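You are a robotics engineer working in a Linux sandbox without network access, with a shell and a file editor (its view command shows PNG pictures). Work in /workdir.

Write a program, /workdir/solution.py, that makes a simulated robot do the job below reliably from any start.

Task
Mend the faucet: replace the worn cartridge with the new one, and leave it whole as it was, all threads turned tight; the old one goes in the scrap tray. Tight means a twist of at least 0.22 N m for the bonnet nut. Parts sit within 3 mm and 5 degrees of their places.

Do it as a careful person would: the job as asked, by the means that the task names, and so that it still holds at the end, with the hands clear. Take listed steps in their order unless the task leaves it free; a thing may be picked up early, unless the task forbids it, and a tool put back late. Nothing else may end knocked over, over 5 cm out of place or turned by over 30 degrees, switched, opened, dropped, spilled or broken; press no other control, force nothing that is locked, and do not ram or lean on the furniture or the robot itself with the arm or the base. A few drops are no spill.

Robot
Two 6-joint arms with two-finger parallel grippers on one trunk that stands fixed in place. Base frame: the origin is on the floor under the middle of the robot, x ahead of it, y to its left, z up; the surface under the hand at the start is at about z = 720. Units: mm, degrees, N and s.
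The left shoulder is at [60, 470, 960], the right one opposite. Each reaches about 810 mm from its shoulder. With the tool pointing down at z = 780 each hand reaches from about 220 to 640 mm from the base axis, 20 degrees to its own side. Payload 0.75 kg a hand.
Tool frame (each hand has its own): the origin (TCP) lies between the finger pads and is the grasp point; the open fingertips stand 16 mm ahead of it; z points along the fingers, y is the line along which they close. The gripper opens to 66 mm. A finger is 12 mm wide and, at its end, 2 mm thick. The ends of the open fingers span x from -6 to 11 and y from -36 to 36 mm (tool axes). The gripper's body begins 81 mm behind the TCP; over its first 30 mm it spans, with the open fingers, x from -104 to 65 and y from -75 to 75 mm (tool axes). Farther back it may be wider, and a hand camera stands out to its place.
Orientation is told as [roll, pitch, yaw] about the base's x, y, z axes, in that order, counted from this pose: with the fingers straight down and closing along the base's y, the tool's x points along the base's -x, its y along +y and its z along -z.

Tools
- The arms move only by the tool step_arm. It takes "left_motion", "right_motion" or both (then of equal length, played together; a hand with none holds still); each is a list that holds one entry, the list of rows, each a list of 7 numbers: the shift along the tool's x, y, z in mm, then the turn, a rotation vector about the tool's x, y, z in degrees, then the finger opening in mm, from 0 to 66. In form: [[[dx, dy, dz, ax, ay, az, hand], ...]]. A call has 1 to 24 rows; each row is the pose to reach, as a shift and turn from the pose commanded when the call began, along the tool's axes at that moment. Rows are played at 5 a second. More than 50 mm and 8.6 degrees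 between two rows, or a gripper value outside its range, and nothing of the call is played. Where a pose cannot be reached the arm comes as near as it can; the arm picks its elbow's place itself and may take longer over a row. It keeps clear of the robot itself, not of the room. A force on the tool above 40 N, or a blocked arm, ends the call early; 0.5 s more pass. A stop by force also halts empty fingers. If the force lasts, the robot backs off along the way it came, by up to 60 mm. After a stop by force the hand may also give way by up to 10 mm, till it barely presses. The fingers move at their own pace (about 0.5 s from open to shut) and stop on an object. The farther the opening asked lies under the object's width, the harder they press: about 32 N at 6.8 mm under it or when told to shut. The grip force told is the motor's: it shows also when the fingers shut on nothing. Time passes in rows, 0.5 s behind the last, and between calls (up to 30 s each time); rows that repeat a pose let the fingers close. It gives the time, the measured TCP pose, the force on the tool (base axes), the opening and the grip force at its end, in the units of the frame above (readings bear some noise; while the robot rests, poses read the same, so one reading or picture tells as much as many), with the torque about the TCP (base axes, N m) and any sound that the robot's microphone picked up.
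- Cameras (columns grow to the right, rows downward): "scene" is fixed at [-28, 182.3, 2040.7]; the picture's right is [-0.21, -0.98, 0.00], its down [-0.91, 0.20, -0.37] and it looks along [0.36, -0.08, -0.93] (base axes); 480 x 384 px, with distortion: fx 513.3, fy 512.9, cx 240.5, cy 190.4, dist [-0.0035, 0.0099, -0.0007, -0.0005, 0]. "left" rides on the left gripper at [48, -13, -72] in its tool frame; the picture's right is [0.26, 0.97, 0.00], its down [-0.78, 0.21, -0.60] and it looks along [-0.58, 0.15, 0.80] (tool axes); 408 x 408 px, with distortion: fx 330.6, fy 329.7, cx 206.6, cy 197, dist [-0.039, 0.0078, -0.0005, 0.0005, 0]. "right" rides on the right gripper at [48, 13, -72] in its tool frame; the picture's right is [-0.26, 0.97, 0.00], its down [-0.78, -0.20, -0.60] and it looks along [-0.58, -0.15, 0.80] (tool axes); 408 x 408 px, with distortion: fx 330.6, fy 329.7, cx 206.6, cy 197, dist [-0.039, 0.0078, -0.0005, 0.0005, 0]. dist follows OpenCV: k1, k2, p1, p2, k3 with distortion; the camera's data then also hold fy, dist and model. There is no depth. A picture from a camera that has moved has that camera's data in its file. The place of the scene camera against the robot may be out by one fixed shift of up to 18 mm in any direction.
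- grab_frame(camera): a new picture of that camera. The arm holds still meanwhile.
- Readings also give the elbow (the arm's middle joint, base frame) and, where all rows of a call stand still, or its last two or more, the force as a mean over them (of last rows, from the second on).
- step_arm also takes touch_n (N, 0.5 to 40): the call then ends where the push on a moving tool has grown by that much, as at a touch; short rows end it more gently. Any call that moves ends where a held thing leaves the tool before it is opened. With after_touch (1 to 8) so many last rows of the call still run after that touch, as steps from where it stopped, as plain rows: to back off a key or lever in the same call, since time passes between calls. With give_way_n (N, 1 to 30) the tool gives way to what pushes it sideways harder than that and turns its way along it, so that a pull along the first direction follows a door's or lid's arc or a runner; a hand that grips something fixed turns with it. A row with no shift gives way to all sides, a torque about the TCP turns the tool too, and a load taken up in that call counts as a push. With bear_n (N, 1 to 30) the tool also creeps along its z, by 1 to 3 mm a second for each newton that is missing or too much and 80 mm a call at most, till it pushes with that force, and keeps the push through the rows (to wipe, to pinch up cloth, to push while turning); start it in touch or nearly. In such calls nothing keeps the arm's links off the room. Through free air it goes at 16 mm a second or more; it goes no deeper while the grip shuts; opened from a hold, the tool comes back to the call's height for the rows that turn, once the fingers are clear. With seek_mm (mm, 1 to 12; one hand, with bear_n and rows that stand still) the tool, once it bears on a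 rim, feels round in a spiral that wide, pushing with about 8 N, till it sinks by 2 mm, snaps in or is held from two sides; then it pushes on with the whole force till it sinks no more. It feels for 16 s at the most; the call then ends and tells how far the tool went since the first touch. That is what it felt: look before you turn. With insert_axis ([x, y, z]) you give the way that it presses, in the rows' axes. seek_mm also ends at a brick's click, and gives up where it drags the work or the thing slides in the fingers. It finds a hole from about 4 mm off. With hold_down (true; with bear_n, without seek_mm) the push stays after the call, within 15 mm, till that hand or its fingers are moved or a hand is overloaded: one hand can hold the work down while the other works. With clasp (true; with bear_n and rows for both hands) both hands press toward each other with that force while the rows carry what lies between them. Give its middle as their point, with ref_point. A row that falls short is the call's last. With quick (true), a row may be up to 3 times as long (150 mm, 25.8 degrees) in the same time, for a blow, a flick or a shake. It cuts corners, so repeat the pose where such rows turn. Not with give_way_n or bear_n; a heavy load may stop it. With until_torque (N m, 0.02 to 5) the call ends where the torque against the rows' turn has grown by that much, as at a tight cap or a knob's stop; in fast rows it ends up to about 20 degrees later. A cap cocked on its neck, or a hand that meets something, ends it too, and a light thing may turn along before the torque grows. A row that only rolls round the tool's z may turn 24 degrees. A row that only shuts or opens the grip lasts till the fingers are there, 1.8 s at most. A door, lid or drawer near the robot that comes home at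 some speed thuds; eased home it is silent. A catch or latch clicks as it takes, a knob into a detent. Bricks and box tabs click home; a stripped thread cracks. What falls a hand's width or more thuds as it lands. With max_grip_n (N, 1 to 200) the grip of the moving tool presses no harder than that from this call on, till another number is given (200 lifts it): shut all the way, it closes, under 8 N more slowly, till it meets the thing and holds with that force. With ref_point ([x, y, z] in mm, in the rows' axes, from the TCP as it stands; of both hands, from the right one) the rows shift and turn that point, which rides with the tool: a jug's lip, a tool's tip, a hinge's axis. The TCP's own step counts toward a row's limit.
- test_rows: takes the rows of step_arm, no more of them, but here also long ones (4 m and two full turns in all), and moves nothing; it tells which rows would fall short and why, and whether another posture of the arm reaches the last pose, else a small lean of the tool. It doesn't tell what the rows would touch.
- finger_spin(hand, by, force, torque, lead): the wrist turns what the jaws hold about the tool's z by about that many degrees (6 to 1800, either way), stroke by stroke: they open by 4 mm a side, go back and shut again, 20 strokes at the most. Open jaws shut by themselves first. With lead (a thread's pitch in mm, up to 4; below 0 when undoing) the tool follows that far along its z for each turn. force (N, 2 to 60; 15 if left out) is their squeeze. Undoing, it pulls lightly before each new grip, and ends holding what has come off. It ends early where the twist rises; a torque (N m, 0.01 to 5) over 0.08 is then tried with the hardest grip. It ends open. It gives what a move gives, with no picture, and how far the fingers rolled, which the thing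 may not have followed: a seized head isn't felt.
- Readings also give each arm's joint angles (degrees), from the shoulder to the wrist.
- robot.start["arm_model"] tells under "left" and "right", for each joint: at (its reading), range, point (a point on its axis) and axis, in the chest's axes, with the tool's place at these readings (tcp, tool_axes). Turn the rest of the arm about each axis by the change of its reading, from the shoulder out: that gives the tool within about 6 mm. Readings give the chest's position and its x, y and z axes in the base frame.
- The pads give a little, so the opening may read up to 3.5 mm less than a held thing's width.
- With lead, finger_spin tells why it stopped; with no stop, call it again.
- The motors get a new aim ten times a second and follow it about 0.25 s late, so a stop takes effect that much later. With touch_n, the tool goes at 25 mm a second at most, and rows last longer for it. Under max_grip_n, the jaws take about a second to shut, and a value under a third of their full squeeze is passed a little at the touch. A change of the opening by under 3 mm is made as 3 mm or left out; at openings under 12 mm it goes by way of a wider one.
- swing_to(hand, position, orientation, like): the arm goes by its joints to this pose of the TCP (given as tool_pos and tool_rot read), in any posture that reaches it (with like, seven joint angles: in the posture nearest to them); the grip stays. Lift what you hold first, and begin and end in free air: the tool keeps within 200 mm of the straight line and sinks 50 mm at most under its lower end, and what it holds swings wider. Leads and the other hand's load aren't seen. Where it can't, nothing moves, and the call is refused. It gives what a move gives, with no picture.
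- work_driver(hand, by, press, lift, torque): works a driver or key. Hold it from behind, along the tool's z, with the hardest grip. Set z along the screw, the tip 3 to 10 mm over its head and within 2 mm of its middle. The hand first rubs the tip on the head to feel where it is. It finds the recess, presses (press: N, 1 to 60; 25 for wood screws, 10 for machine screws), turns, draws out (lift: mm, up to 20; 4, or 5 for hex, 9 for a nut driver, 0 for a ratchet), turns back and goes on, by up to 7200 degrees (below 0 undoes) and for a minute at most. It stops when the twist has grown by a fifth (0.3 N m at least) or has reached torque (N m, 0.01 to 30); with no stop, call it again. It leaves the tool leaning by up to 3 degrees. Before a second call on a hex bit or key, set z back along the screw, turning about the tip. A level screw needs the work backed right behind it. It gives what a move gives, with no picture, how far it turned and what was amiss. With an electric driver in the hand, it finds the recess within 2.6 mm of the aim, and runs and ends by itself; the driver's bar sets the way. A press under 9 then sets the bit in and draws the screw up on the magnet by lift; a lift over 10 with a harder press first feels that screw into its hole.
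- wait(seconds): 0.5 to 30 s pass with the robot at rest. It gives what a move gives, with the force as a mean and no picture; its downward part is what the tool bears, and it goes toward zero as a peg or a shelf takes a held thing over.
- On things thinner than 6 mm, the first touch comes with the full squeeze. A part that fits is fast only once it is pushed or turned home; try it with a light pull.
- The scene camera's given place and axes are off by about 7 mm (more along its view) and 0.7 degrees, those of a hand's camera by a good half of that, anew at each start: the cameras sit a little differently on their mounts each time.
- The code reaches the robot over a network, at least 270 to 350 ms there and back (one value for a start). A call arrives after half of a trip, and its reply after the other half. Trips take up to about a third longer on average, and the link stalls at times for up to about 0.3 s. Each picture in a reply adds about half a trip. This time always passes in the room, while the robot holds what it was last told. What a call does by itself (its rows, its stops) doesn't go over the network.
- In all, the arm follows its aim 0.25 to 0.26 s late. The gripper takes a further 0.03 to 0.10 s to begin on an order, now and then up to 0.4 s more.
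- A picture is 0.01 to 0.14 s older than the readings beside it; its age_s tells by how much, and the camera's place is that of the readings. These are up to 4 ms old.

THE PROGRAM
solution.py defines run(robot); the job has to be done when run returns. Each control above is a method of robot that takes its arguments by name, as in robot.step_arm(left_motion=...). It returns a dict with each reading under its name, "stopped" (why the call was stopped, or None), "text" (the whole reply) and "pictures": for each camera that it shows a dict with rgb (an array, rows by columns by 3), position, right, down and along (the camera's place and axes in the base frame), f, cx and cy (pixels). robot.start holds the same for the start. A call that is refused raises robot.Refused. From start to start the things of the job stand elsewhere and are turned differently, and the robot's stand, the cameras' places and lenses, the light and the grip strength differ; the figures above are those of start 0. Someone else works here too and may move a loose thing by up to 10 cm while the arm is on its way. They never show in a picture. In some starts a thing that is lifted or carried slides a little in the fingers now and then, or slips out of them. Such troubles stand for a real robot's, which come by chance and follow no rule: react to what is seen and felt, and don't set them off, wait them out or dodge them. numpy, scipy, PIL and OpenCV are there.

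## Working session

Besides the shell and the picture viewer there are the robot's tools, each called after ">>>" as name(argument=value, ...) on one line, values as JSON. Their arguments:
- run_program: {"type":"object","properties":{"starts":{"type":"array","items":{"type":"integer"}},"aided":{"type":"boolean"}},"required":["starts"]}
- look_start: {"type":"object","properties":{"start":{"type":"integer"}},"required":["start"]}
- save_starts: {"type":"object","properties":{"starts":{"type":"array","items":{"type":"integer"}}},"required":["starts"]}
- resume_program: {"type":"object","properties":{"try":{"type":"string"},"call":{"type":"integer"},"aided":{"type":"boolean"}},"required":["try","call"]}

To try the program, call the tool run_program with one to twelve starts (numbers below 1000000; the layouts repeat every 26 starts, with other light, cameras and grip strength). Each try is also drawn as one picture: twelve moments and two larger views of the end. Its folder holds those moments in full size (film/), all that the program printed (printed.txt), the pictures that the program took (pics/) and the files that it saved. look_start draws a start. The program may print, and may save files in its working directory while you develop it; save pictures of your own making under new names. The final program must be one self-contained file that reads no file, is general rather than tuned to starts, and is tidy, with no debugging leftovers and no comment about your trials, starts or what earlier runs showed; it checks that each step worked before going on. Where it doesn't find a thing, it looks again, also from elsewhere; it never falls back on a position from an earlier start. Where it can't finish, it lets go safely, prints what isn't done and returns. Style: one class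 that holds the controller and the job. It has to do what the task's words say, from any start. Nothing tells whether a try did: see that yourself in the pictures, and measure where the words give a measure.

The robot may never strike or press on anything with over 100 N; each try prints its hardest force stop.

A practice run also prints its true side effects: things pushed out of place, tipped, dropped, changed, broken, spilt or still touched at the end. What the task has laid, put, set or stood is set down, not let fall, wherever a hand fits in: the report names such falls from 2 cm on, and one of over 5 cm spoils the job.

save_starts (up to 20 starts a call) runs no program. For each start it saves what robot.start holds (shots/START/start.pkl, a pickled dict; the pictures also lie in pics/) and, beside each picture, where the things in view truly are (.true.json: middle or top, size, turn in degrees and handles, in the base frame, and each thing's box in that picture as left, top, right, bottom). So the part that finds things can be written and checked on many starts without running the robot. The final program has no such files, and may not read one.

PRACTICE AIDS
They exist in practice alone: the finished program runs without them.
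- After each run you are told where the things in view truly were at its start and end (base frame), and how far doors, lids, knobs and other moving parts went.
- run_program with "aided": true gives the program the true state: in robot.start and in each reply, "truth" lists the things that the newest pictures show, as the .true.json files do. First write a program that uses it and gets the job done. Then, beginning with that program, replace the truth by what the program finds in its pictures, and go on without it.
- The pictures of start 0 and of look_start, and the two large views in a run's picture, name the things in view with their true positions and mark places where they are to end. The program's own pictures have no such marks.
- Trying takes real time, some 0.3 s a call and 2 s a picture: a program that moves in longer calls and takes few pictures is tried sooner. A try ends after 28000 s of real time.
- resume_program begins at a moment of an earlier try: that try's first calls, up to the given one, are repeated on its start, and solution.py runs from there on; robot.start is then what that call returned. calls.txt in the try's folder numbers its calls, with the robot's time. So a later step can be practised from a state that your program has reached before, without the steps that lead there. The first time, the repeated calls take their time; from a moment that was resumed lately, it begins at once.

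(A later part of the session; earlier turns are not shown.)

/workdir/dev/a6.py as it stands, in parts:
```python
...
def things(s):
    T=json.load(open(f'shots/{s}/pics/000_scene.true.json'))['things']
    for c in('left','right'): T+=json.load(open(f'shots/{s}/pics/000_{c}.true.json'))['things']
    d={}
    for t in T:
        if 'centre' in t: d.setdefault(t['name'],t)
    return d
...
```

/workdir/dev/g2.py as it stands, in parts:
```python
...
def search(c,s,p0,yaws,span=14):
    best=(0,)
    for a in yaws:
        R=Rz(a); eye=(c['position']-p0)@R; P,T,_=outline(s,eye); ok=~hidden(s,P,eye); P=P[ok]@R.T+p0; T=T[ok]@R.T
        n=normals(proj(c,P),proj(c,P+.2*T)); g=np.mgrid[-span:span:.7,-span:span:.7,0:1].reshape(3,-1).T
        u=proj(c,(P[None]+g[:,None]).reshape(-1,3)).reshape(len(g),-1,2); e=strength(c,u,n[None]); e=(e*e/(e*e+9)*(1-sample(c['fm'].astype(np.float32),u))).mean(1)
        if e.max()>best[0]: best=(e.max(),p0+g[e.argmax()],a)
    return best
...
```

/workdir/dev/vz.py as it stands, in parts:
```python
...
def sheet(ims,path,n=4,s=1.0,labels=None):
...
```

View /workdir/v/t.png

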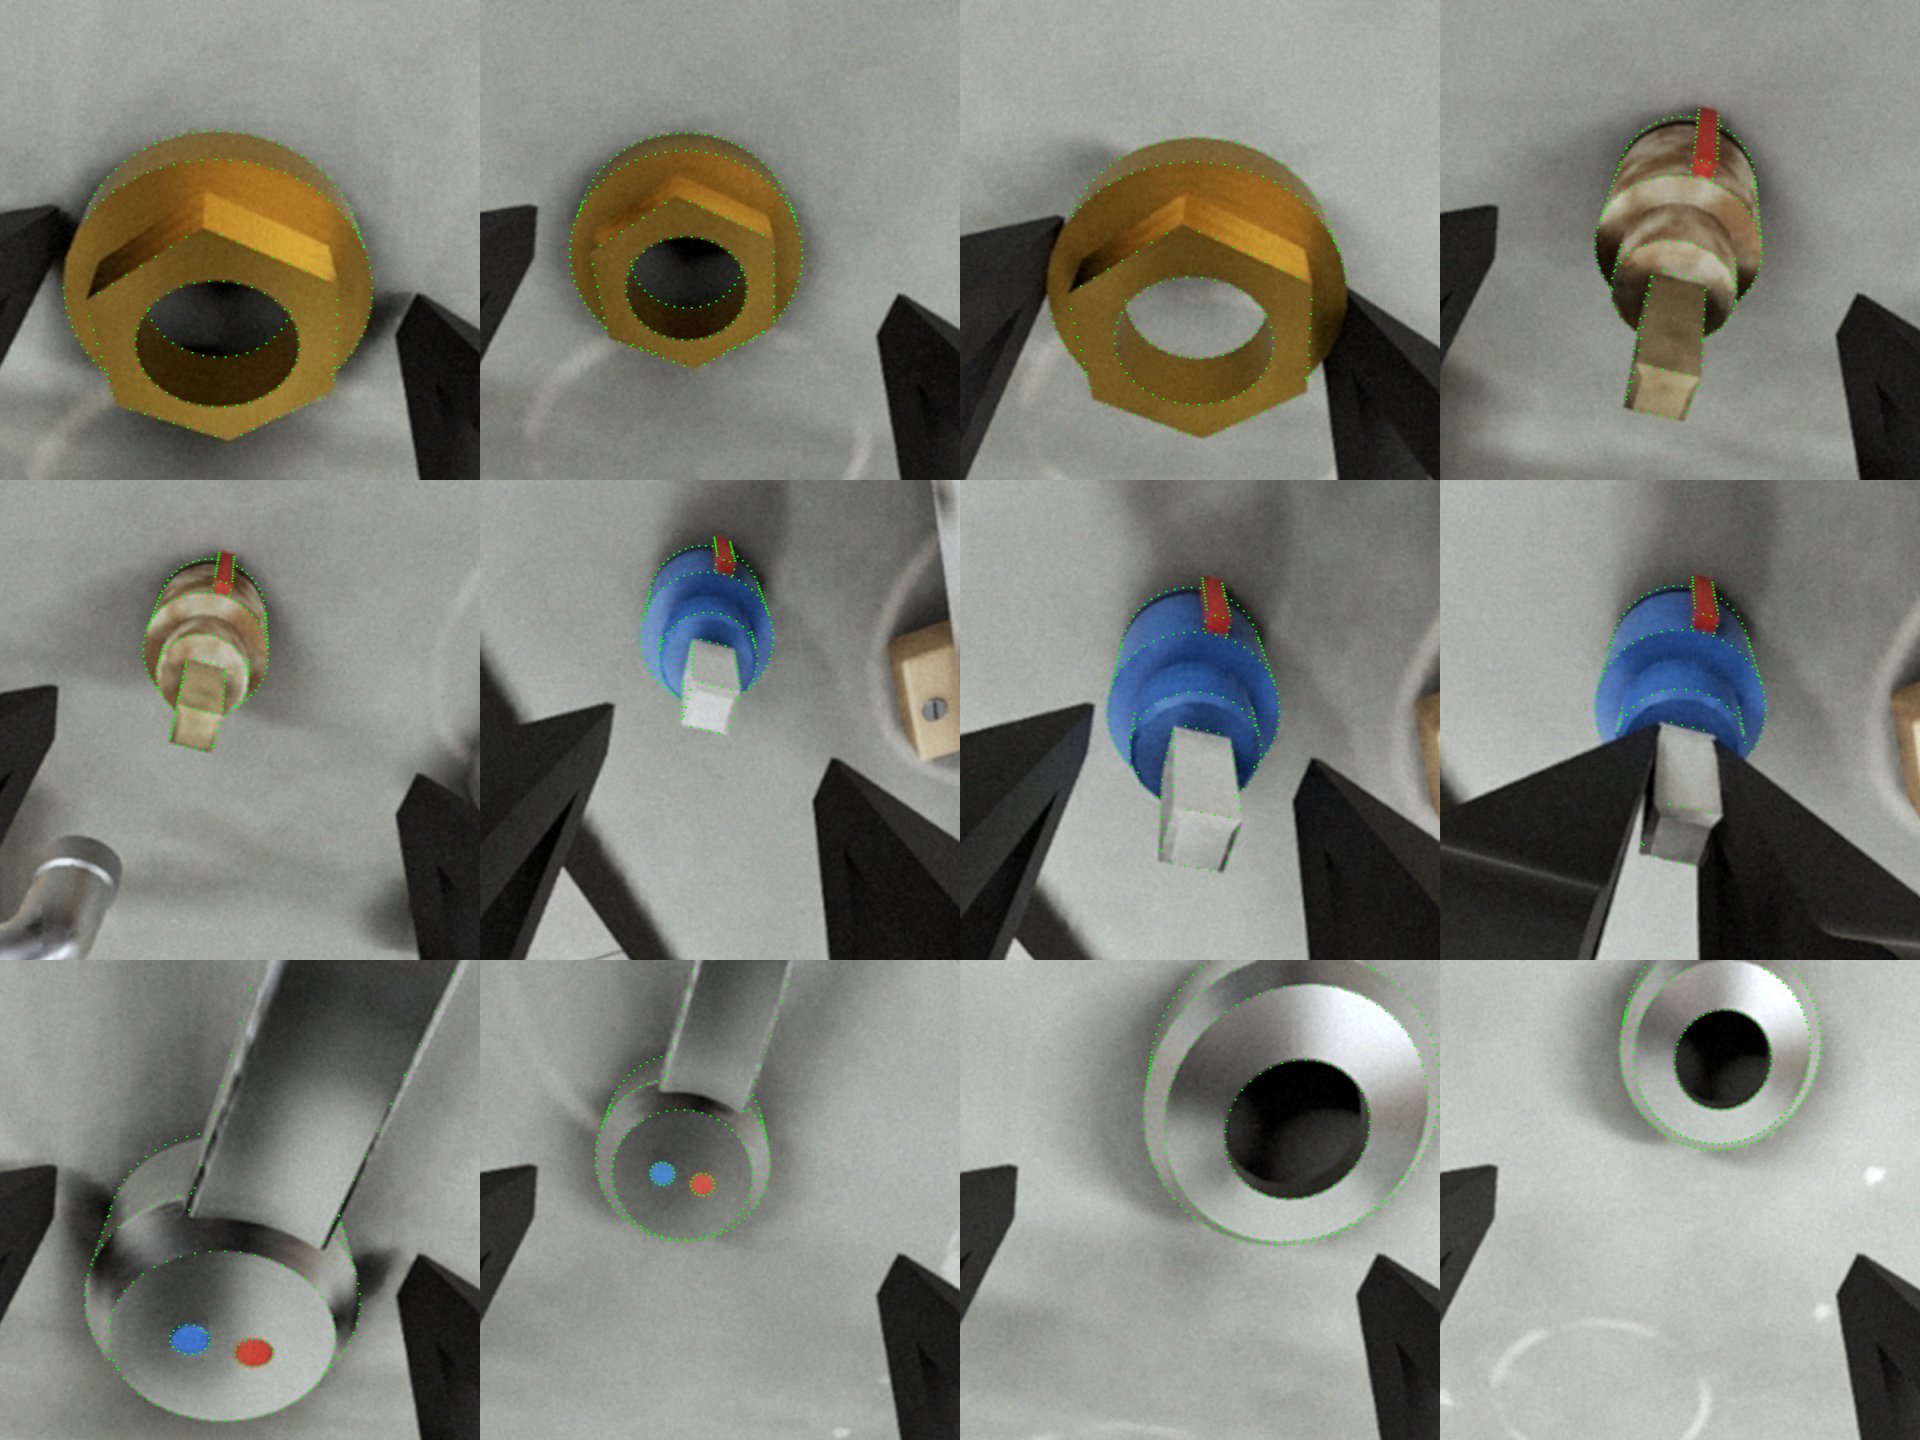

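```bash
mkdir -p /workdir/src; cd /workdir/src; cat > p1.py <<'E'
"""Mend a faucet: strip it, scrap the worn cartridge, fit the new one and build it up again.

Units are mm, degrees and N. Poses are 4 x 4 matrices. A part's frame has its origin in the
middle of its underside, z up, and x toward its key or handle.
"""
import itertools

import cv2
import numpy as np
from scipy.optimize import least_squares
from scipy.spatial.transform import Rotation

TABLE = 720.0
HANDS = ("left", "right")
JOINTS = [0, 1, 3, 4, 5, 6]
UP = np.array([0.0, 0.0, 1.0])
FINGERS_DOWN = np.diag([-1.0, 1.0, -1.0, 1.0])
STIFFNESS = np.array([1.6, 1.75, 2.2, 0.3, 0.6, 0.13])  # of the joints, N m a degree
WRIST = 200.0  # from the wrist's centre to the TCP
REACH = 596.0  # from the shoulder to the wrist's centre
OPEN = 66.0
# How far an arm may be off: joint zeros, shift and tilt of its foot, shift and turn of its camera.
ARM_ERROR = np.array([1.5, 1.2, 1.2, 3, 3, 2, 3, 3, 3, .3, .3, .1, 4, 4, 5, .4, .4, .4])


# ---------------------------------------------------------------- poses

def pose(shift=(0, 0, 0), turn=(0, 0, 0)):
    matrix = np.eye(4)
    matrix[:3, :3] = cv2.Rodrigues(np.radians(np.asarray(turn, float)))[0]
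    matrix[:3, 3] = shift
    return matrix


def upright(place, yaw=0.0):
    return pose(place, (0, 0, yaw))


def inverse(matrix):
    return np.linalg.inv(matrix)


def carry(matrix, points):
    return np.asarray(points, float) @ matrix[:3, :3].T + matrix[:3, 3]


def raised(matrix, height):
    return pose((0, 0, height)) @ matrix


def rotvec(matrix):
    return Rotation.from_matrix(matrix[:3, :3]).as_rotvec(degrees=True)


def nudged(matrix, step):
    """The pose shifted and turned along its own axes."""
    return matrix @ pose(step[:3], step[3:])


def between(first, second):
    """The step that takes the first pose to the second, along the first one's axes."""
    step = inverse(first) @ second
    return np.r_[step[:3, 3], rotvec(step)]


def yaw_of(matrix):
    return np.degrees(np.arctan2(matrix[1, 0] - matrix[0, 1], matrix[0, 0] + matrix[1, 1]))


def tilt_of(matrix):
    return np.degrees(np.arccos(np.clip(matrix[2, 2], -1, 1)))


def wrapped(angle):
    return (angle + 180) % 360 - 180


def norm(vector, axis=None):
    return np.linalg.norm(vector, axis=axis)


# ---------------------------------------------------------------- shapes

def rectangle(x0, x1, y0, y1):
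    return [(x0, y0), (x1, y0), (x1, y1), (x0, y1)]


def turned(corners, angle):
    return [tuple(carry(upright((0, 0, 0), angle), (x, y, 0))[:2]) for x, y in corners]


# wall: (radius, z) up the outside. hole: (radius, z of its floor). rings: edges (radius, z, x, y).
# blocks: (corners, bottom, top, rise along x, which edges show: top, bottom, vertical).
CARTRIDGE = dict(
    wall=[(17.5, 0), (17.5, 34.5), (12, 34.6), (12, 49.5)],
    rings=[(17.5, 3, 0, 0), (17.5, 34.5, 0, 0), (12, 49.5, 0, 0)],
    blocks=[(rectangle(-5, 5, -5, 5), 49.5, 75.9, 0, "tbv"), (rectangle(16, 20.4, -2.3, 2.3), 1, 32.5, 0, "tv")])
SHAPES = dict(
    faucet=dict(
        wall=[(36, 38.6), (36, 42), (28.4, 47), (28.4, 120), (22.9, 120.1), (22.9, 129)],
        hole=(18.3, 95.4),
        rings=[(36, 38.6, 0, 0), (28.4, 120, 0, 0), (22.9, 129, 0, 0), (18.3, 126.6, 0, 0),
               (3.2, 95.4, -3.8, 7), (3.2, 95.4, -3.8, -7)],
        blocks=[(rectangle(-59.3, 59.3, -84.6, 84.6), 14, 38.6, 0, "t"),
                (rectangle(-80, 80, 45, 80), 0, 14, 0, ""), (rectangle(-80, 80, -80, -45), 0, 14, 0, ""),
                (turned(rectangle(20, 160, -11, 11), -68), 75, 118, 0, "")]),
    lever=dict(
        wall=[(21.8, 0), (21.8, 21.4), (16.9, 28.8)],
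        rings=[(21.8, 0, 0, 0), (21.8, 21.4, 0, 0), (16.9, 28.8, 0, 0), (2.9, 28.8, 0, 5), (2.9, 28.8, 0, -5)],
        blocks=[(rectangle(15, 82, -9.3, 9.3), 16, 22.3, 0.11, "t")]),
    dome=dict(
        wall=[(28.4, 0), (28.4, 25), (24.4, 30), (13.3, 32)],
        hole=(13.3, -1),
        rings=[(28.4, 0, 0, 0), (28.4, 25, 0, 0), (24.4, 30, 0, 0), (13.3, 32, 0, 0)]),
    nut=dict(
        wall=[(25.5, 0), (25.5, 11.4)],
        hole=(12.4, -1),
        rings=[(25.5, 0, 0, 0), (25.5, 11.4, 0, 0), (12.4, 22.4, 0, 0)],
        blocks=[([turned([(20.8, 0)], a)[0] for a in range(0, 360, 60)], 10, 22.4, 0, "t")]),
    worn=CARTRIDGE,
    new=CARTRIDGE,
    tray=dict(
        blocks=[(rectangle(-65, 65, 45, 50), 0, 28, 0, "t"), (rectangle(-65, 65, -50, -45), 0, 28, 0, "t"),
                (rectangle(60, 65, -50, 50), 0, 28, 0, "t"), (rectangle(-65, -60, -50, 50), 0, 28, 0, "t")]),
    leaflet=dict(
        blocks=[(rectangle(0, 110, -215, 215), -10, 10, 2.5, "")]))

# seat: height of its underside on the faucet. grip: height of the TCP above its underside.
# width: what the jaws close on. period: the turn after which it looks the same.
PARTS = dict(
    lever=dict(seat=153.0, grip=21.0, width=43.6, top=38.0, period=360),
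    dome=dict(seat=120.0, grip=23.0, width=56.8, top=32.0, period=0),
    nut=dict(seat=121.0, grip=20.0, width=51.0, top=22.4, period=60),
    worn=dict(seat=94.5, grip=69.0, width=10.0, top=77.0, period=360),
    new=dict(seat=94.5, grip=69.0, width=10.0, top=77.0, period=360))


def finger_shape(width):
    """The edges of the two fingers that the hand's camera sees, in the tool frame."""
    lines = []
    for side in (-1, 1):
        flip = np.array([1, side, 1])
        inner = width / 2 + 0.05
        lines += [(flip * (8.6, inner + 3.1, 13), flip * (12.6, inner + 11.8, -7)),
                  (flip * (7.0, inner, 16), flip * (-0.8, inner, 16)),
                  (flip * (-2.8, inner + 0.3, 13), flip * (-19.6, inner + 5.0, -34))]
    return dict(lines=lines)


def outline(shape, eye):
    """Points on a shape's edges and contours as seen from the eye, with the edges' directions."""
    points, along = [], []
    lines = list(shape.get("lines", []))
    for radius, z, x, y in shape.get("rings", []):
        t = np.linspace(0, 2 * np.pi, max(16, int(2.5 * radius)), endpoint=False)
        points.append(np.c_[x + radius * np.cos(t), y + radius * np.sin(t), z + 0 * t])
        along.append(np.c_[-np.sin(t), np.cos(t), 0 * t])
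    wall = shape.get("wall", [])
    for (r0, z0), (r1, z1) in zip(wall, wall[1:]):
        if z1 - z0 > 9 and r0 == r1:
            spread = np.arccos(min(1, r0 / (np.hypot(*eye[:2]) + 1e-6)))
            for t in np.arctan2(eye[1], eye[0]) + np.array([-spread, spread]):
                lines.append([(r0 * np.cos(t), r0 * np.sin(t), z) for z in (z0, z1)])
    for corners, bottom, top, rise, shown in shape.get("blocks", []):
        for a, b in zip(corners, corners[1:] + corners[:1]):
            for kind, ends in (("t", ((a, top), (b, top))), ("b", ((a, bottom), (b, bottom))),
                               ("v", ((a, bottom), (a, top)))):
                if kind in shown:
                    lines.append([(x, y, z + rise * x) for (x, y), z in ends])
    for a, b in np.array(lines, float):
        count = max(2, int(0.7 * norm(b - a) ** 0.8))
        points.append(a + np.linspace(0, 1, count + 2)[1:-1, None] * (b - a))
        along.append(np.tile((b - a) / norm(b - a), (count, 1)))
    return np.vstack(points), np.vstack(along)


def inside(shape, points, skin=0.3):
    x, y, z = np.moveaxis(points, -1, 0)
    radius = np.hypot(x, y)
    solid = np.zeros(x.shape, bool)
    if "wall" in shape:
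        r, h = np.array(shape["wall"], float).T
        solid = (z > h[0] + skin) & (z < h[-1] - skin) & (radius < np.interp(z + skin, h, r) - skin)
    for corners, bottom, top, rise, _ in shape.get("blocks", []):
        block = (z - rise * x > bottom + skin) & (z - rise * x < top - skin)
        for (xa, ya), (xb, yb) in zip(corners, corners[1:] + corners[:1]):
            block &= (xb - xa) * (y - ya) - (yb - ya) * (x - xa) > skin * np.hypot(xb - xa, yb - ya)
        solid |= block
    if "hole" in shape:
        solid &= (radius > shape["hole"][0] + skin) | (z < shape["hole"][1] - skin)
    return solid


def hidden(points, eye, solids):
    """Which points one of the solids (shape, pose) hides from the eye."""
    toward = (eye - points) / norm(eye - points, 1)[:, None]
    rays = points[:, None] + np.r_[1:12:1.5, 13:40:3, 40:190:6][None, :, None] * toward[:, None]
    covered = np.zeros(len(points), bool)
    for shape, place in solids:
        covered |= inside(shape, carry(inverse(place), rays)).any(1)
    return covered


# ---------------------------------------------------------------- pictures

def camera_pose(picture):
    matrix = np.eye(4)
    axes = np.array([picture[key] for key in ("right", "down", "along")], float).T
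    matrix[:3, :3] = Rotation.from_matrix(axes).as_matrix()
    matrix[:3, 3] = picture["position"]
    return matrix


def make_view(picture, camera):
    """A picture made ready for measuring: its edge strengths and its colours with the cast taken out."""
    rgb = cv2.GaussianBlur(np.float32(picture["rgb"]), (0, 0), 0.8)
    gx, gy = (cv2.Scharr(rgb, -1, *order, scale=1 / 32) for order in ((1, 0), (0, 1)))
    lit = rgb[rgb.min(2) > 0.5 * np.percentile(rgb.min(2), 80)]
    return dict(
        camera=camera,
        focus=np.array([picture["f"], picture.get("fy", picture["f"])]),
        centre=np.array([picture["cx"], picture["cy"]]),
        dist=np.array(picture.get("dist", np.zeros(5)), float),
        colour=rgb / np.float32(np.median(lit, 0)),
        tensor=np.dstack([(gx * gx - gy * gy).mean(2), 2 * (gx * gy).mean(2)]),
        grain=max(2.5, 2.2 * float(np.median(np.sqrt((gx * gx + gy * gy).mean(2))))),
        free=np.pad(np.ones(np.array(rgb.shape[:2]) - 6, np.float32), 3))


def project(view, points):
    local = carry(inverse(view["camera"]), points)
    x, y = np.moveaxis(np.clip(local[..., :2] / np.maximum(local[..., 2:], 1), -1.5, 1.5), -1, 0)
    k1, k2, p1, p2, k3 = view["dist"]
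    r = x * x + y * y
    scale = 1 + r * (k1 + r * (k2 + r * k3))
    bent = np.stack([x * scale + 2 * p1 * x * y + p2 * (r + 2 * x * x),
                     y * scale + p1 * (r + 2 * y * y) + 2 * p2 * x * y], -1)
    return bent * view["focus"] + view["centre"]


def sight_line(view, pixel):
    flat = np.array([[(pixel - view["centre"]) / view["focus"]]])
    return view["camera"][:3, :3] @ np.r_[cv2.undistortPoints(flat, np.eye(3), view["dist"]).ravel(), 1]


def on_level(view, pixel, z):
    """Where the line of sight through a pixel meets the height z."""
    eye, line = view["camera"][:3, 3], sight_line(view, pixel)
    return eye + line * (z - eye[2]) / min(line[2], -1e-3)


def sample(image, pixels):
    flat = np.float32(pixels).reshape(-1, 2)
    grid = np.pad(flat, ((0, -len(flat) % 1024 or 1024), (0, 0))).reshape(-1, 1024, 2)
    values = cv2.remap(image, grid, None, cv2.INTER_LINEAR).reshape(-1, *image.shape[2:])
    return values[:len(flat)].reshape(*pixels.shape[:-1], *image.shape[2:])


def across(tensor, normal):
    """The strength of edges that have this normal."""
    nx, ny = np.moveaxis(normal, -1, 0)
    return np.sqrt(np.maximum(tensor[..., 0] * (nx * nx - ny * ny) + tensor[..., 1] * 2 * nx * ny, 0))


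def drawn(view, place, points, along):
    """Where edge points fall in the picture, and the edges' normals there."""
    pixels = project(view, carry(place, points))
    tangent = project(view, carry(place, points + 0.2 * along)) - pixels
    return pixels, tangent[:, ::-1] * (1, -1) / (norm(tangent, 1)[:, None] + 1e-9)


def seen_edges(view, group, place, blockers):
    """The edge points of a rigid group of (shape, pose) that nothing solid hides, in the group's frame."""
    eye = carry(inverse(place), view["camera"][:3, 3])
    edges = [(local, *outline(shape, carry(inverse(local), eye))) for shape, local in group]
    points = np.vstack([carry(local, p) for local, p, _ in edges])
    along = np.vstack([t @ local[:3, :3].T for local, _, t in edges])
    shown = ~hidden(points, eye, group + [(shape, inverse(place) @ at) for shape, at in blockers])
    return points[shown], along[shown]


def nearest_edges(view, pixels, normals, reach):
    """For each point: how far along its normal the likeliest edge lies, and how clear that edge is."""
    steps = np.arange(-reach - 1, reach + 1.1, 0.5)
    scan = pixels[:, None] + steps[None, :, None] * normals[:, None]
    sideways = normals[:, None, ::-1] * (1, -1)
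    profile = sum(across(sample(view["tensor"], scan + k * sideways), normals[:, None]) for k in (-1.2, 0, 1.2)) / 3
    profile = (profile[:, :-2] + 2 * profile[:, 1:-1] + profile[:, 2:]) / 4
    before, peak, after, steps = profile[:, :-2], profile[:, 1:-1], profile[:, 2:], steps[2:-2]
    clear = peak ** 2 / (peak ** 2 + view["grain"] ** 2) * ((peak >= before) & (peak > after))
    best = np.arange(len(pixels)), (clear * np.exp(-(steps / reach) ** 2)).argmax(1)
    bend = np.minimum(before[best] - 2 * peak[best] + after[best], -1e-6)
    return steps[best[1]] + np.clip(0.25 * (before[best] - after[best]) / bend, -0.5, 0.5), clear[best]


def refine(view, group, start, expected, spread, blockers=()):
    """Pull a pose onto the picture's edges. Gives the pose, its covariance and the share of edges found."""
    place, prior = start, np.diag(1 / np.square(spread))
    for reach, renew in ((6, True), (4, False), (3, True), (2, False), (2, False)):
        if renew:
            points, along = seen_edges(view, group, place, blockers)
            free = sample(view["free"], project(view, carry(place, points))) > 0.9
            if free.sum() < 20:
                return dict(pose=start, cov=inverse(prior), support=0.0, shown=0.0)
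            points, along = points[free], along[free]
        pixels, normals = drawn(view, place, points, along)
        offsets, clear = nearest_edges(view, pixels, normals, reach)
        slopes = np.array([((project(view, carry(nudged(place, step), points)) - pixels) * normals).sum(1) * 100
                           for step in np.eye(6) / 100]).T
        step, pull = np.zeros(6), prior @ between(place, expected)
        for softness in (0.5, 0.5, 0.3, 0.3, 0.3):
            misfit = offsets - slopes @ step
            weights = clear / (1 + (misfit / (softness * reach)) ** 2) ** 2
            information = slopes.T @ (slopes * weights[:, None]) + prior
            step = np.linalg.solve(information, slopes.T @ (weights * offsets) + pull)
        place = nudged(place, step)
    return dict(pose=place, cov=inverse(information), support=float(np.mean(clear * (abs(misfit) < 1))),
                shown=float(free.mean()))


def edge_maps(view, margin=120):
    """For twelve directions: how much an edge near each pixel stands out from its surroundings."""
    if "maps" not in view:
        maps = []
        for angle in np.radians(np.arange(0, 180, 15)):
            strength = np.float32(across(view["tensor"], np.array([np.cos(angle), np.sin(angle)]))) ** 2
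            clear = cv2.dilate(strength / (strength + 2 * view["grain"] ** 2), np.ones((2, 2)), anchor=(0, 0))
            contrast = cv2.GaussianBlur(clear, (0, 0), 1) - cv2.GaussianBlur(clear, (0, 0), 7)
            maps.append(np.pad(contrast * view["free"], margin))
        view["maps"] = np.array(maps)
    return view["maps"], margin


def search(view, group, expected, spread, window, tries, blockers=()):
    """Slide the outlines of poses near the expected one over the picture. Gives (score, pose), best first."""
    points, along = seen_edges(view, group, expected, blockers)
    if len(points) < 20:
        return []
    thin = max(1, len(points) // 160)
    points, along = points[::thin], along[::thin]
    maps, margin = edge_maps(view)
    patches = np.lib.stride_tricks.sliding_window_view(maps, (2 * window + 1,) * 2, (1, 2))
    steps = np.random.default_rng(0).uniform(-1.8, 1.8, (tries, 6)) * spread
    steps[0] = 0
    middle, results = points.mean(0), []
    anchor = carry(expected, middle)
    for step in steps:
        place = nudged(expected, step)
        depth = anchor - view["camera"][:3, 3]
        depth /= norm(depth)
        centre = anchor + depth * (depth @ (place[:3, 3] - expected[:3, 3]))
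        place[:3, 3] += centre - carry(place, middle)
        pixels, normals = drawn(view, place, points, along)
        u, v = np.clip(np.int32(np.round(pixels)) + margin - window, 0, np.array(patches.shape[2:0:-1]) - 1).T
        bins = np.int32(np.round(np.degrees(np.arctan2(normals[:, 1], normals[:, 0])) / 15)) % 12
        votes = patches[bins, v, u].mean(0)
        dv, du = np.unravel_index(votes.argmax(), votes.shape)
        results.append((float(votes.max()), place, centre, np.array([du, dv]) - window))
    best = []
    for score, place, centre, shift in sorted(results, key=lambda result: -result[0])[:4]:
        pixel = project(view, centre)
        distance = carry(inverse(view["camera"]), centre)[2]
        best.append((score, pose((sight_line(view, pixel + shift) - sight_line(view, pixel)) * distance) @ place))
    return best


def locate(view, group, expected, spread, window, tries, blockers=()):
    """The pose near the expected one that the picture's edges bear out best."""
    starts = [expected] + [place for _, place in search(view, group, expected, spread, window, tries, blockers)]
    fits = [refine(view, group, start, expected, spread, blockers) for start in starts]
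    return max(fits, key=lambda fit: fit["support"] * min(1, 0.5 + fit["shown"]))


def tints(view):
    """How red, blue and yellow each pixel is."""
    if "tints" not in view:
        r, g, b = np.moveaxis(view["colour"], -1, 0)
        level = view["colour"].max(2) + 0.15
        view["tints"] = dict(red=(r - g - np.maximum(g - b, 0)) / level, blue=(b - r) / level,
                             yellow=(np.minimum(r, 1.3 * g) - b) / level)
    return view["tints"]


def blobs(mask, least):
    """(pixel, area) of a mask's patches, the largest first."""
    count, _, stats, centres = cv2.connectedComponentsWithStats(np.uint8(mask))
    found = [(centres[i], stats[i, 4]) for i in range(1, count) if stats[i, 4] >= least]
    return sorted(found, key=lambda blob: -blob[1])


def lever_dots(view, z):
    """Poses of a lever whose red and blue dots would lie at the height z."""
    reds, blues = (blobs(tints(view)[name] * view["free"] > 0.22, 6)[:25] for name in ("red", "blue"))
    found = []
    for (red, red_area), (blue, blue_area) in itertools.product(reds, blues):
        a, b = on_level(view, red, z), on_level(view, blue, z)
        size = 2 * np.sqrt(red_area / np.pi) / (norm(red - blue) + 1e-6)
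        misfit = abs(np.log(norm(b - a) / 10 + 1e-6)) + abs(np.log(red_area / blue_area)) / 3 + abs(size - 0.58)
        if misfit < 0.7:
            yaw = np.degrees(np.arctan2(b[1] - a[1], b[0] - a[0])) - 90
            found.append((misfit, upright((a + b) / 2 - 28.8 * UP, yaw)))
    return [place for _, place in sorted(found, key=lambda item: item[0])]


PLAN_CORNER, PLAN_CELL, PLAN_SIZE = np.array([150.0, -600.0]), 4.0, (190, 300)


def plan_of(view, image, z):
    """An image of the view laid out on the level z, with x down the rows and y along them."""
    cells = np.stack(np.indices(PLAN_SIZE), -1) * PLAN_CELL + PLAN_CORNER
    return sample(image, project(view, np.dstack([cells, np.full(PLAN_SIZE, z)])))


def match_patches(plan, patches, yaws, count=1, allowed=1):
    """Where on a plan a pattern of weighted rectangles (x0, x1, y0, y1, weight) answers best."""
    half = int(max(np.hypot(max(map(abs, p[:2])), max(map(abs, p[2:4]))) for p in patches) / PLAN_CELL) + 1
    grid = np.dstack([*(np.indices((2 * half + 1,) * 2) - half) * PLAN_CELL, np.zeros((2 * half + 1,) * 2)])
    answers = []
    for yaw in yaws:
        x, y, _ = np.moveaxis(carry(upright((0, 0, 0), -yaw), grid), -1, 0)
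        masks = [((x >= x0) & (x <= x1) & (y >= y0) & (y <= y1), weight) for x0, x1, y0, y1, weight in patches]
        kernel = sum(mask * weight / mask.sum() for mask, weight in masks)
        answers.append(cv2.filter2D(np.float32(plan), -1, np.float32(kernel)))
    best, turn, found = np.max(answers, 0) * allowed, np.argmax(answers, 0), []
    for _ in range(count):
        cell = np.unravel_index(best.argmax(), best.shape)
        found.append((float(best[cell]), upright((*(np.array(cell) * PLAN_CELL + PLAN_CORNER), TABLE), yaws[turn[cell]])))
        cv2.circle(best, (int(cell[1]), int(cell[0])), 30, -1, -1)
    return found


def framed(half_x, half_y, rim, weight):
    """A rectangle that counts for a place, in a frame that counts against it."""
    x, y = half_x + rim, half_y + rim
    return [(-half_x, half_x, -half_y, half_y, 1), (half_x + 6, x, -y, y, -weight / 4), (-x, -half_x - 6, -y, y, -weight / 4),
            (-x, x, half_y + 6, y, -weight / 4), (-x, x, -y, -half_y - 6, -weight / 4)]


def slab_guesses(view):
    """Where the faucet's speckled slab may lie: a bright, mottled patch with plain table around it."""
    grey = np.log(plan_of(view, view["colour"].min(2), TABLE + 39) + 0.25)
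    smooth = cv2.GaussianBlur(grey, (0, 0), 1.0)
    specks = cv2.morphologyEx(smooth, cv2.MORPH_BLACKHAT, cv2.getStructuringElement(cv2.MORPH_ELLIPSE, (9, 9)))
    plain = plan_of(view, view["colour"].max(2) - view["colour"].min(2), TABLE + 39) < 0.25
    return match_patches(np.minimum(specks, 0.3) * plain, framed(56, 80, 50, 1.2), range(0, 180, 6), 3)


def leaflet_guess(view, faucet):
    """The foot of the leaflet: a long edge behind the faucet with white paper beyond it."""
    white = np.log(plan_of(view, view["colour"].min(2), TABLE) + 0.1)
    white = cv2.morphologyEx(white, cv2.MORPH_CLOSE, np.ones((5, 5)))
    cells = np.dstack([np.stack(np.indices(PLAN_SIZE), -1) * PLAN_CELL + PLAN_CORNER, np.zeros(PLAN_SIZE)])
    x, y, _ = np.moveaxis(carry(inverse(faucet), cells), -1, 0)
    pattern = [(4, 24, -200, 200, 1), (24, 80, -200, 200, 0.3), (-24, -4, -200, 200, -1),
               (4, 40, 220, 260, -0.15), (4, 40, -260, -220, -0.15)]
    yaws = yaw_of(faucet) + 180 + np.arange(-40, 41, 2)
    return match_patches(white, pattern, yaws, 1, np.float32((x < -110) & (x > -400) & (abs(y) < 250)))[0]


def tray_guess(view):
    red = plan_of(view, np.float32(tints(view)["red"] > 0.25), TABLE + 20)
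    return match_patches(red, framed(62, 47, 30, 0.5), range(0, 180, 5))[0]


def tinted_spots(view, tint, z):
    """(strength, place) of the patches of a tint that have about the size of a part, the strongest first."""
    plan = plan_of(view, np.float32(np.clip(tints(view)[tint], 0, 0.6)), z)
    return match_patches(plan, framed(14, 14, 40, 1), [0], 4)
E
cat > ../dev/t1.py <<'E'
import sys; sys.path[:0]=['/workdir/src','/workdir/dev']
from p1 import *; import pickle, time
from a6 import things; from vz import sheet
np.set_printoptions(precision=1,suppress=True,linewidth=220)
ims=[]
for s in range(40):
    st=pickle.load(open(f'shots/{s}/start.pkl','rb')); c=st['pictures']['scene']; v=make_view(c,camera_pose(c)); d=things(s)
    f=d.get('trim dome') or d.get('faucet lever'); F=np.array(f['centre'][:2]); a=np.radians(f['yaw']+90)
    if f['name']!='trim dome': F=F+30.5*np.array([np.cos(a),np.sin(a)])
    t=time.time(); G=slab_guesses(v); L=leaflet_guess(v,upright((*F,720),f['yaw']-90)); Tr=tray_guess(v); B=tinted_spots(v,'blue',745)
    print(s,[(round(a,3),int(norm(p[:2,3]-F))) for a,p in G],int(wrapped(2*(yaw_of(G[0][1])-f['yaw']-90))/2),'tray',round(Tr[0],2),'scrap tray' in d and int(norm(Tr[1][:2,3]-d['scrap tray']['centre'][:2])),'blue',[(round(a,2),'new cartridge' in d and int(norm(p[:2,3]-d['new cartridge']['centre'][:2]))) for a,p in B[:2]],'leaf %.2f'%L[0],'%.1fs'%(time.time()-t))
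    im=np.ascontiguousarray(c['rgb']); cv2.polylines(im,[np.int32(project(v,carry(L[1],[[110,210,275],[0,210,0],[0,-210,0],[110,-210,275]])))],False,(0,255,0)); ims.append(im)
sheet(ims[:30],'v/t.png',6,.66)
E
cd ..; python dev/t1.py
```

```text
0 [(0.078, 595), (0.075, 33), (0.068, 418)] 39 tray 0.53 9 blue [(0.49, 14), (0.1, 466)] leaf 1.49 0.4s
1 [(0.087, 74), (0.079, 258), (0.072, 235)] 87 tray 0.82 29 blue [(0.4, 27), (0.06, 425)] leaf 0.92 0.4s
2 [(0.074, 208), (0.066, 215), (0.061, 24)] -66 tray 0.96 16 blue [(0.39, 20), (0.06, 403)] leaf 0.62 0.4s
3 [(0.094, 326), (0.086, 557), (0.083, 54)] 81 tray 0.98 17 blue [(0.44, 18), (0.12, 703)] leaf 1.37 0.4s
4 [(0.083, 402), (0.08, 210), (0.062, 320)] 84 tray 0.86 11 blue [(0.41, 5), (0.05, 613)] leaf 0.64 0.4s
5 [(0.083, 322), (0.068, 47), (0.065, 270)] 30 tray 0.93 5 blue [(0.41, 5), (0.08, 437)] leaf 0.49 0.4s
6 [(0.076, 407), (0.053, 56), (0.053, 542)] -57 tray 0.97 13 blue [(0.54, 8), (0.08, 348)] leaf 0.43 0.4s
7 [(0.06, 491), (0.06, 18), (0.056, 280)] 24 tray 0.44 12 blue [(0.46, 12), (0.08, 179)] leaf 0.66 0.4s
8 [(0.155, 577), (0.106, 471), (0.106, 273)] 0 tray 0.98 11 blue [(0.44, 14), (0.09, 511)] leaf 0.92 0.4s
9 [(0.081, 234), (0.075, 559), (0.072, 74)] 84 tray 0.88 12 blue [(0.43, 5), (0.09, 577)] leaf 0.75 0.4s
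10 [(0.081, 274), (0.078, 32), (0.066, 517)] 33 tray 1.0 12 blue [(0.47, 3), (0.09, 197)] leaf 0.48 0.4s
11 [(0.094, 57), (0.081, 230), (0.075, 688)] -87 tray 0.77 9 blue [(0.43, 7), (0.11, 644)] leaf 0.66 0.4s
12 [(0.094, 397), (0.089, 25), (0.07, 216)] -6 tray 0.98 12 blue [(0.43, 13), (0.08, 544)] leaf 0.97 0.4s
13 [(0.073, 105), (0.07, 382), (0.063, 75)] 39 tray 0.99 24 blue [(0.44, 19), (0.08, 603)] leaf 0.57 0.4s
14 [(0.071, 405), (0.064, 190), (0.056, 62)] 66 tray 0.99 12 blue [(0.38, 14), (0.06, 205)] leaf 0.36 0.4s
15 [(0.062, 222), (0.061, 58), (0.053, 62)] -75 tray 0.99 3 blue [(0.45, 8), (0.13, 629)] leaf 0.58 0.4s
16 [(0.085, 473), (0.069, 13), (0.061, 360)] 63 tray 0.97 False blue [(0.53, 11), (0.1, 344)] leaf 0.44 0.4s
17 [(0.096, 564), (0.078, 323), (0.069, 159)] 60 tray 0.99 5 blue [(0.5, 7), (0.09, 399)] leaf 0.77 0.4s
18 [(0.085, 420), (0.075, 213), (0.056, 49)] -39 tray 0.94 10 blue [(0.41, 8), (0.11, 545)] leaf 0.89 0.4s
19 [(0.059, 30), (0.05, 337), (0.049, 274)] -87 tray 0.79 19 blue [(0.24, 13), (0.1, 713)] leaf 0.74 0.4s
20 [(0.063, 32), (0.06, 208), (0.059, 478)] 3 tray 0.99 False blue [(0.38, 5), (0.1, 147)] leaf 0.58 0.4s
21 [(0.075, 104), (0.072, 635), (0.072, 270)] 12 tray 0.84 18 blue [(0.45, 11), (0.07, 334)] leaf 0.55 0.4s
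22 [(0.069, 204), (0.066, 566), (0.064, 102)] -72 tray 0.97 11 blue [(0.48, 9), (0.07, 171)] leaf 0.52 0.4s
23 [(0.076, 20), (0.064, 610), (0.063, 343)] 87 tray 1.0 13 blue [(0.42, 17), (0.11, 668)] leaf 0.55 0.4s
24 [(0.094, 60), (0.076, 305), (0.076, 192)] -87 tray 0.83 16 blue [(0.49, 14), (0.06, 361)] leaf 0.57 0.4s
25 [(0.067, 62), (0.063, 387), (0.056, 359)] -90 tray 0.98 8 blue [(0.39, 4), (0.04, 381)] leaf 0.46 0.4s
26 [(0.069, 226), (0.067, 49), (0.059, 411)] 3 tray 0.35 13 blue [(0.42, 12), (0.07, 377)] leaf 1.08 0.4s
27 [(0.08, 248), (0.076, 80), (0.074, 254)] -87 tray 0.97 18 blue [(0.41, 22), (0.07, 336)] leaf 0.75 0.4s
28 [(0.1, 517), (0.091, 64), (0.071, 348)] -18 tray 0.11 113 blue [(0.14, 4), (0.08, 153)] leaf 0.61 0.4s
29 [(0.07, 37), (0.057, 509), (0.048, 84)] -87 tray 0.99 8 blue [(0.37, 7), (0.1, 691)] leaf 0.68 0.4s
30 [(0.107, 616), (0.091, 346), (0.072, 98)] 84 tray 0.69 20 blue [(0.45, 4), (0.08, 593)] leaf 0.71 0.4s
31 [(0.082, 375), (0.079, 519), (0.073, 42)] -90 tray 0.23 24 blue [(0.39, 15), (0.05, 324)] leaf 0.66 0.4s
32 [(0.069, 500), (0.068, 348), (0.054, 114)] 45 tray 0.99 13 blue [(0.5, 9), (0.07, 241)] leaf 0.69 0.4s
33 [(0.098, 507), (0.081, 390), (0.081, 303)] 0 tray 0.73 17 blue [(0.06, 134), (0.06, 495)] leaf 0.84 0.4s
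34 [(0.103, 274), (0.095, 477), (0.086, 118)] -84 tray 0.92 13 blue [(0.44, 9), (0.09, 624)] leaf 0.80 0.4s
35 [(0.098, 252), (0.092, 233), (0.086, 66)] -72 tray 0.98 8 blue [(0.48, 9), (0.08, 227)] leaf 0.88 0.4s
36 [(0.076, 29), (0.056, 222), (0.055, 523)] 87 tray 0.99 4 blue [(0.39, 4), (0.1, 597)] leaf 0.74 0.4s
37 [(0.074, 40), (0.062, 551), (0.056, 154)] 3 tray 0.99 12 blue [(0.44, 5), (0.07, 647)] leaf 0.65 0.4s
38 [(0.065, 53), (0.065, 412), (0.06, 203)] 12 tray 0.68 20 blue [(0.36, 7), (0.05, 141)] leaf 0.60 0.4s
39 [(0.068, 47), (0.059, 207), (0.056, 278)] 87 tray 0.77 28 blue [(0.46, 15), (0.1, 611)] leaf 0.82 0.4s
```

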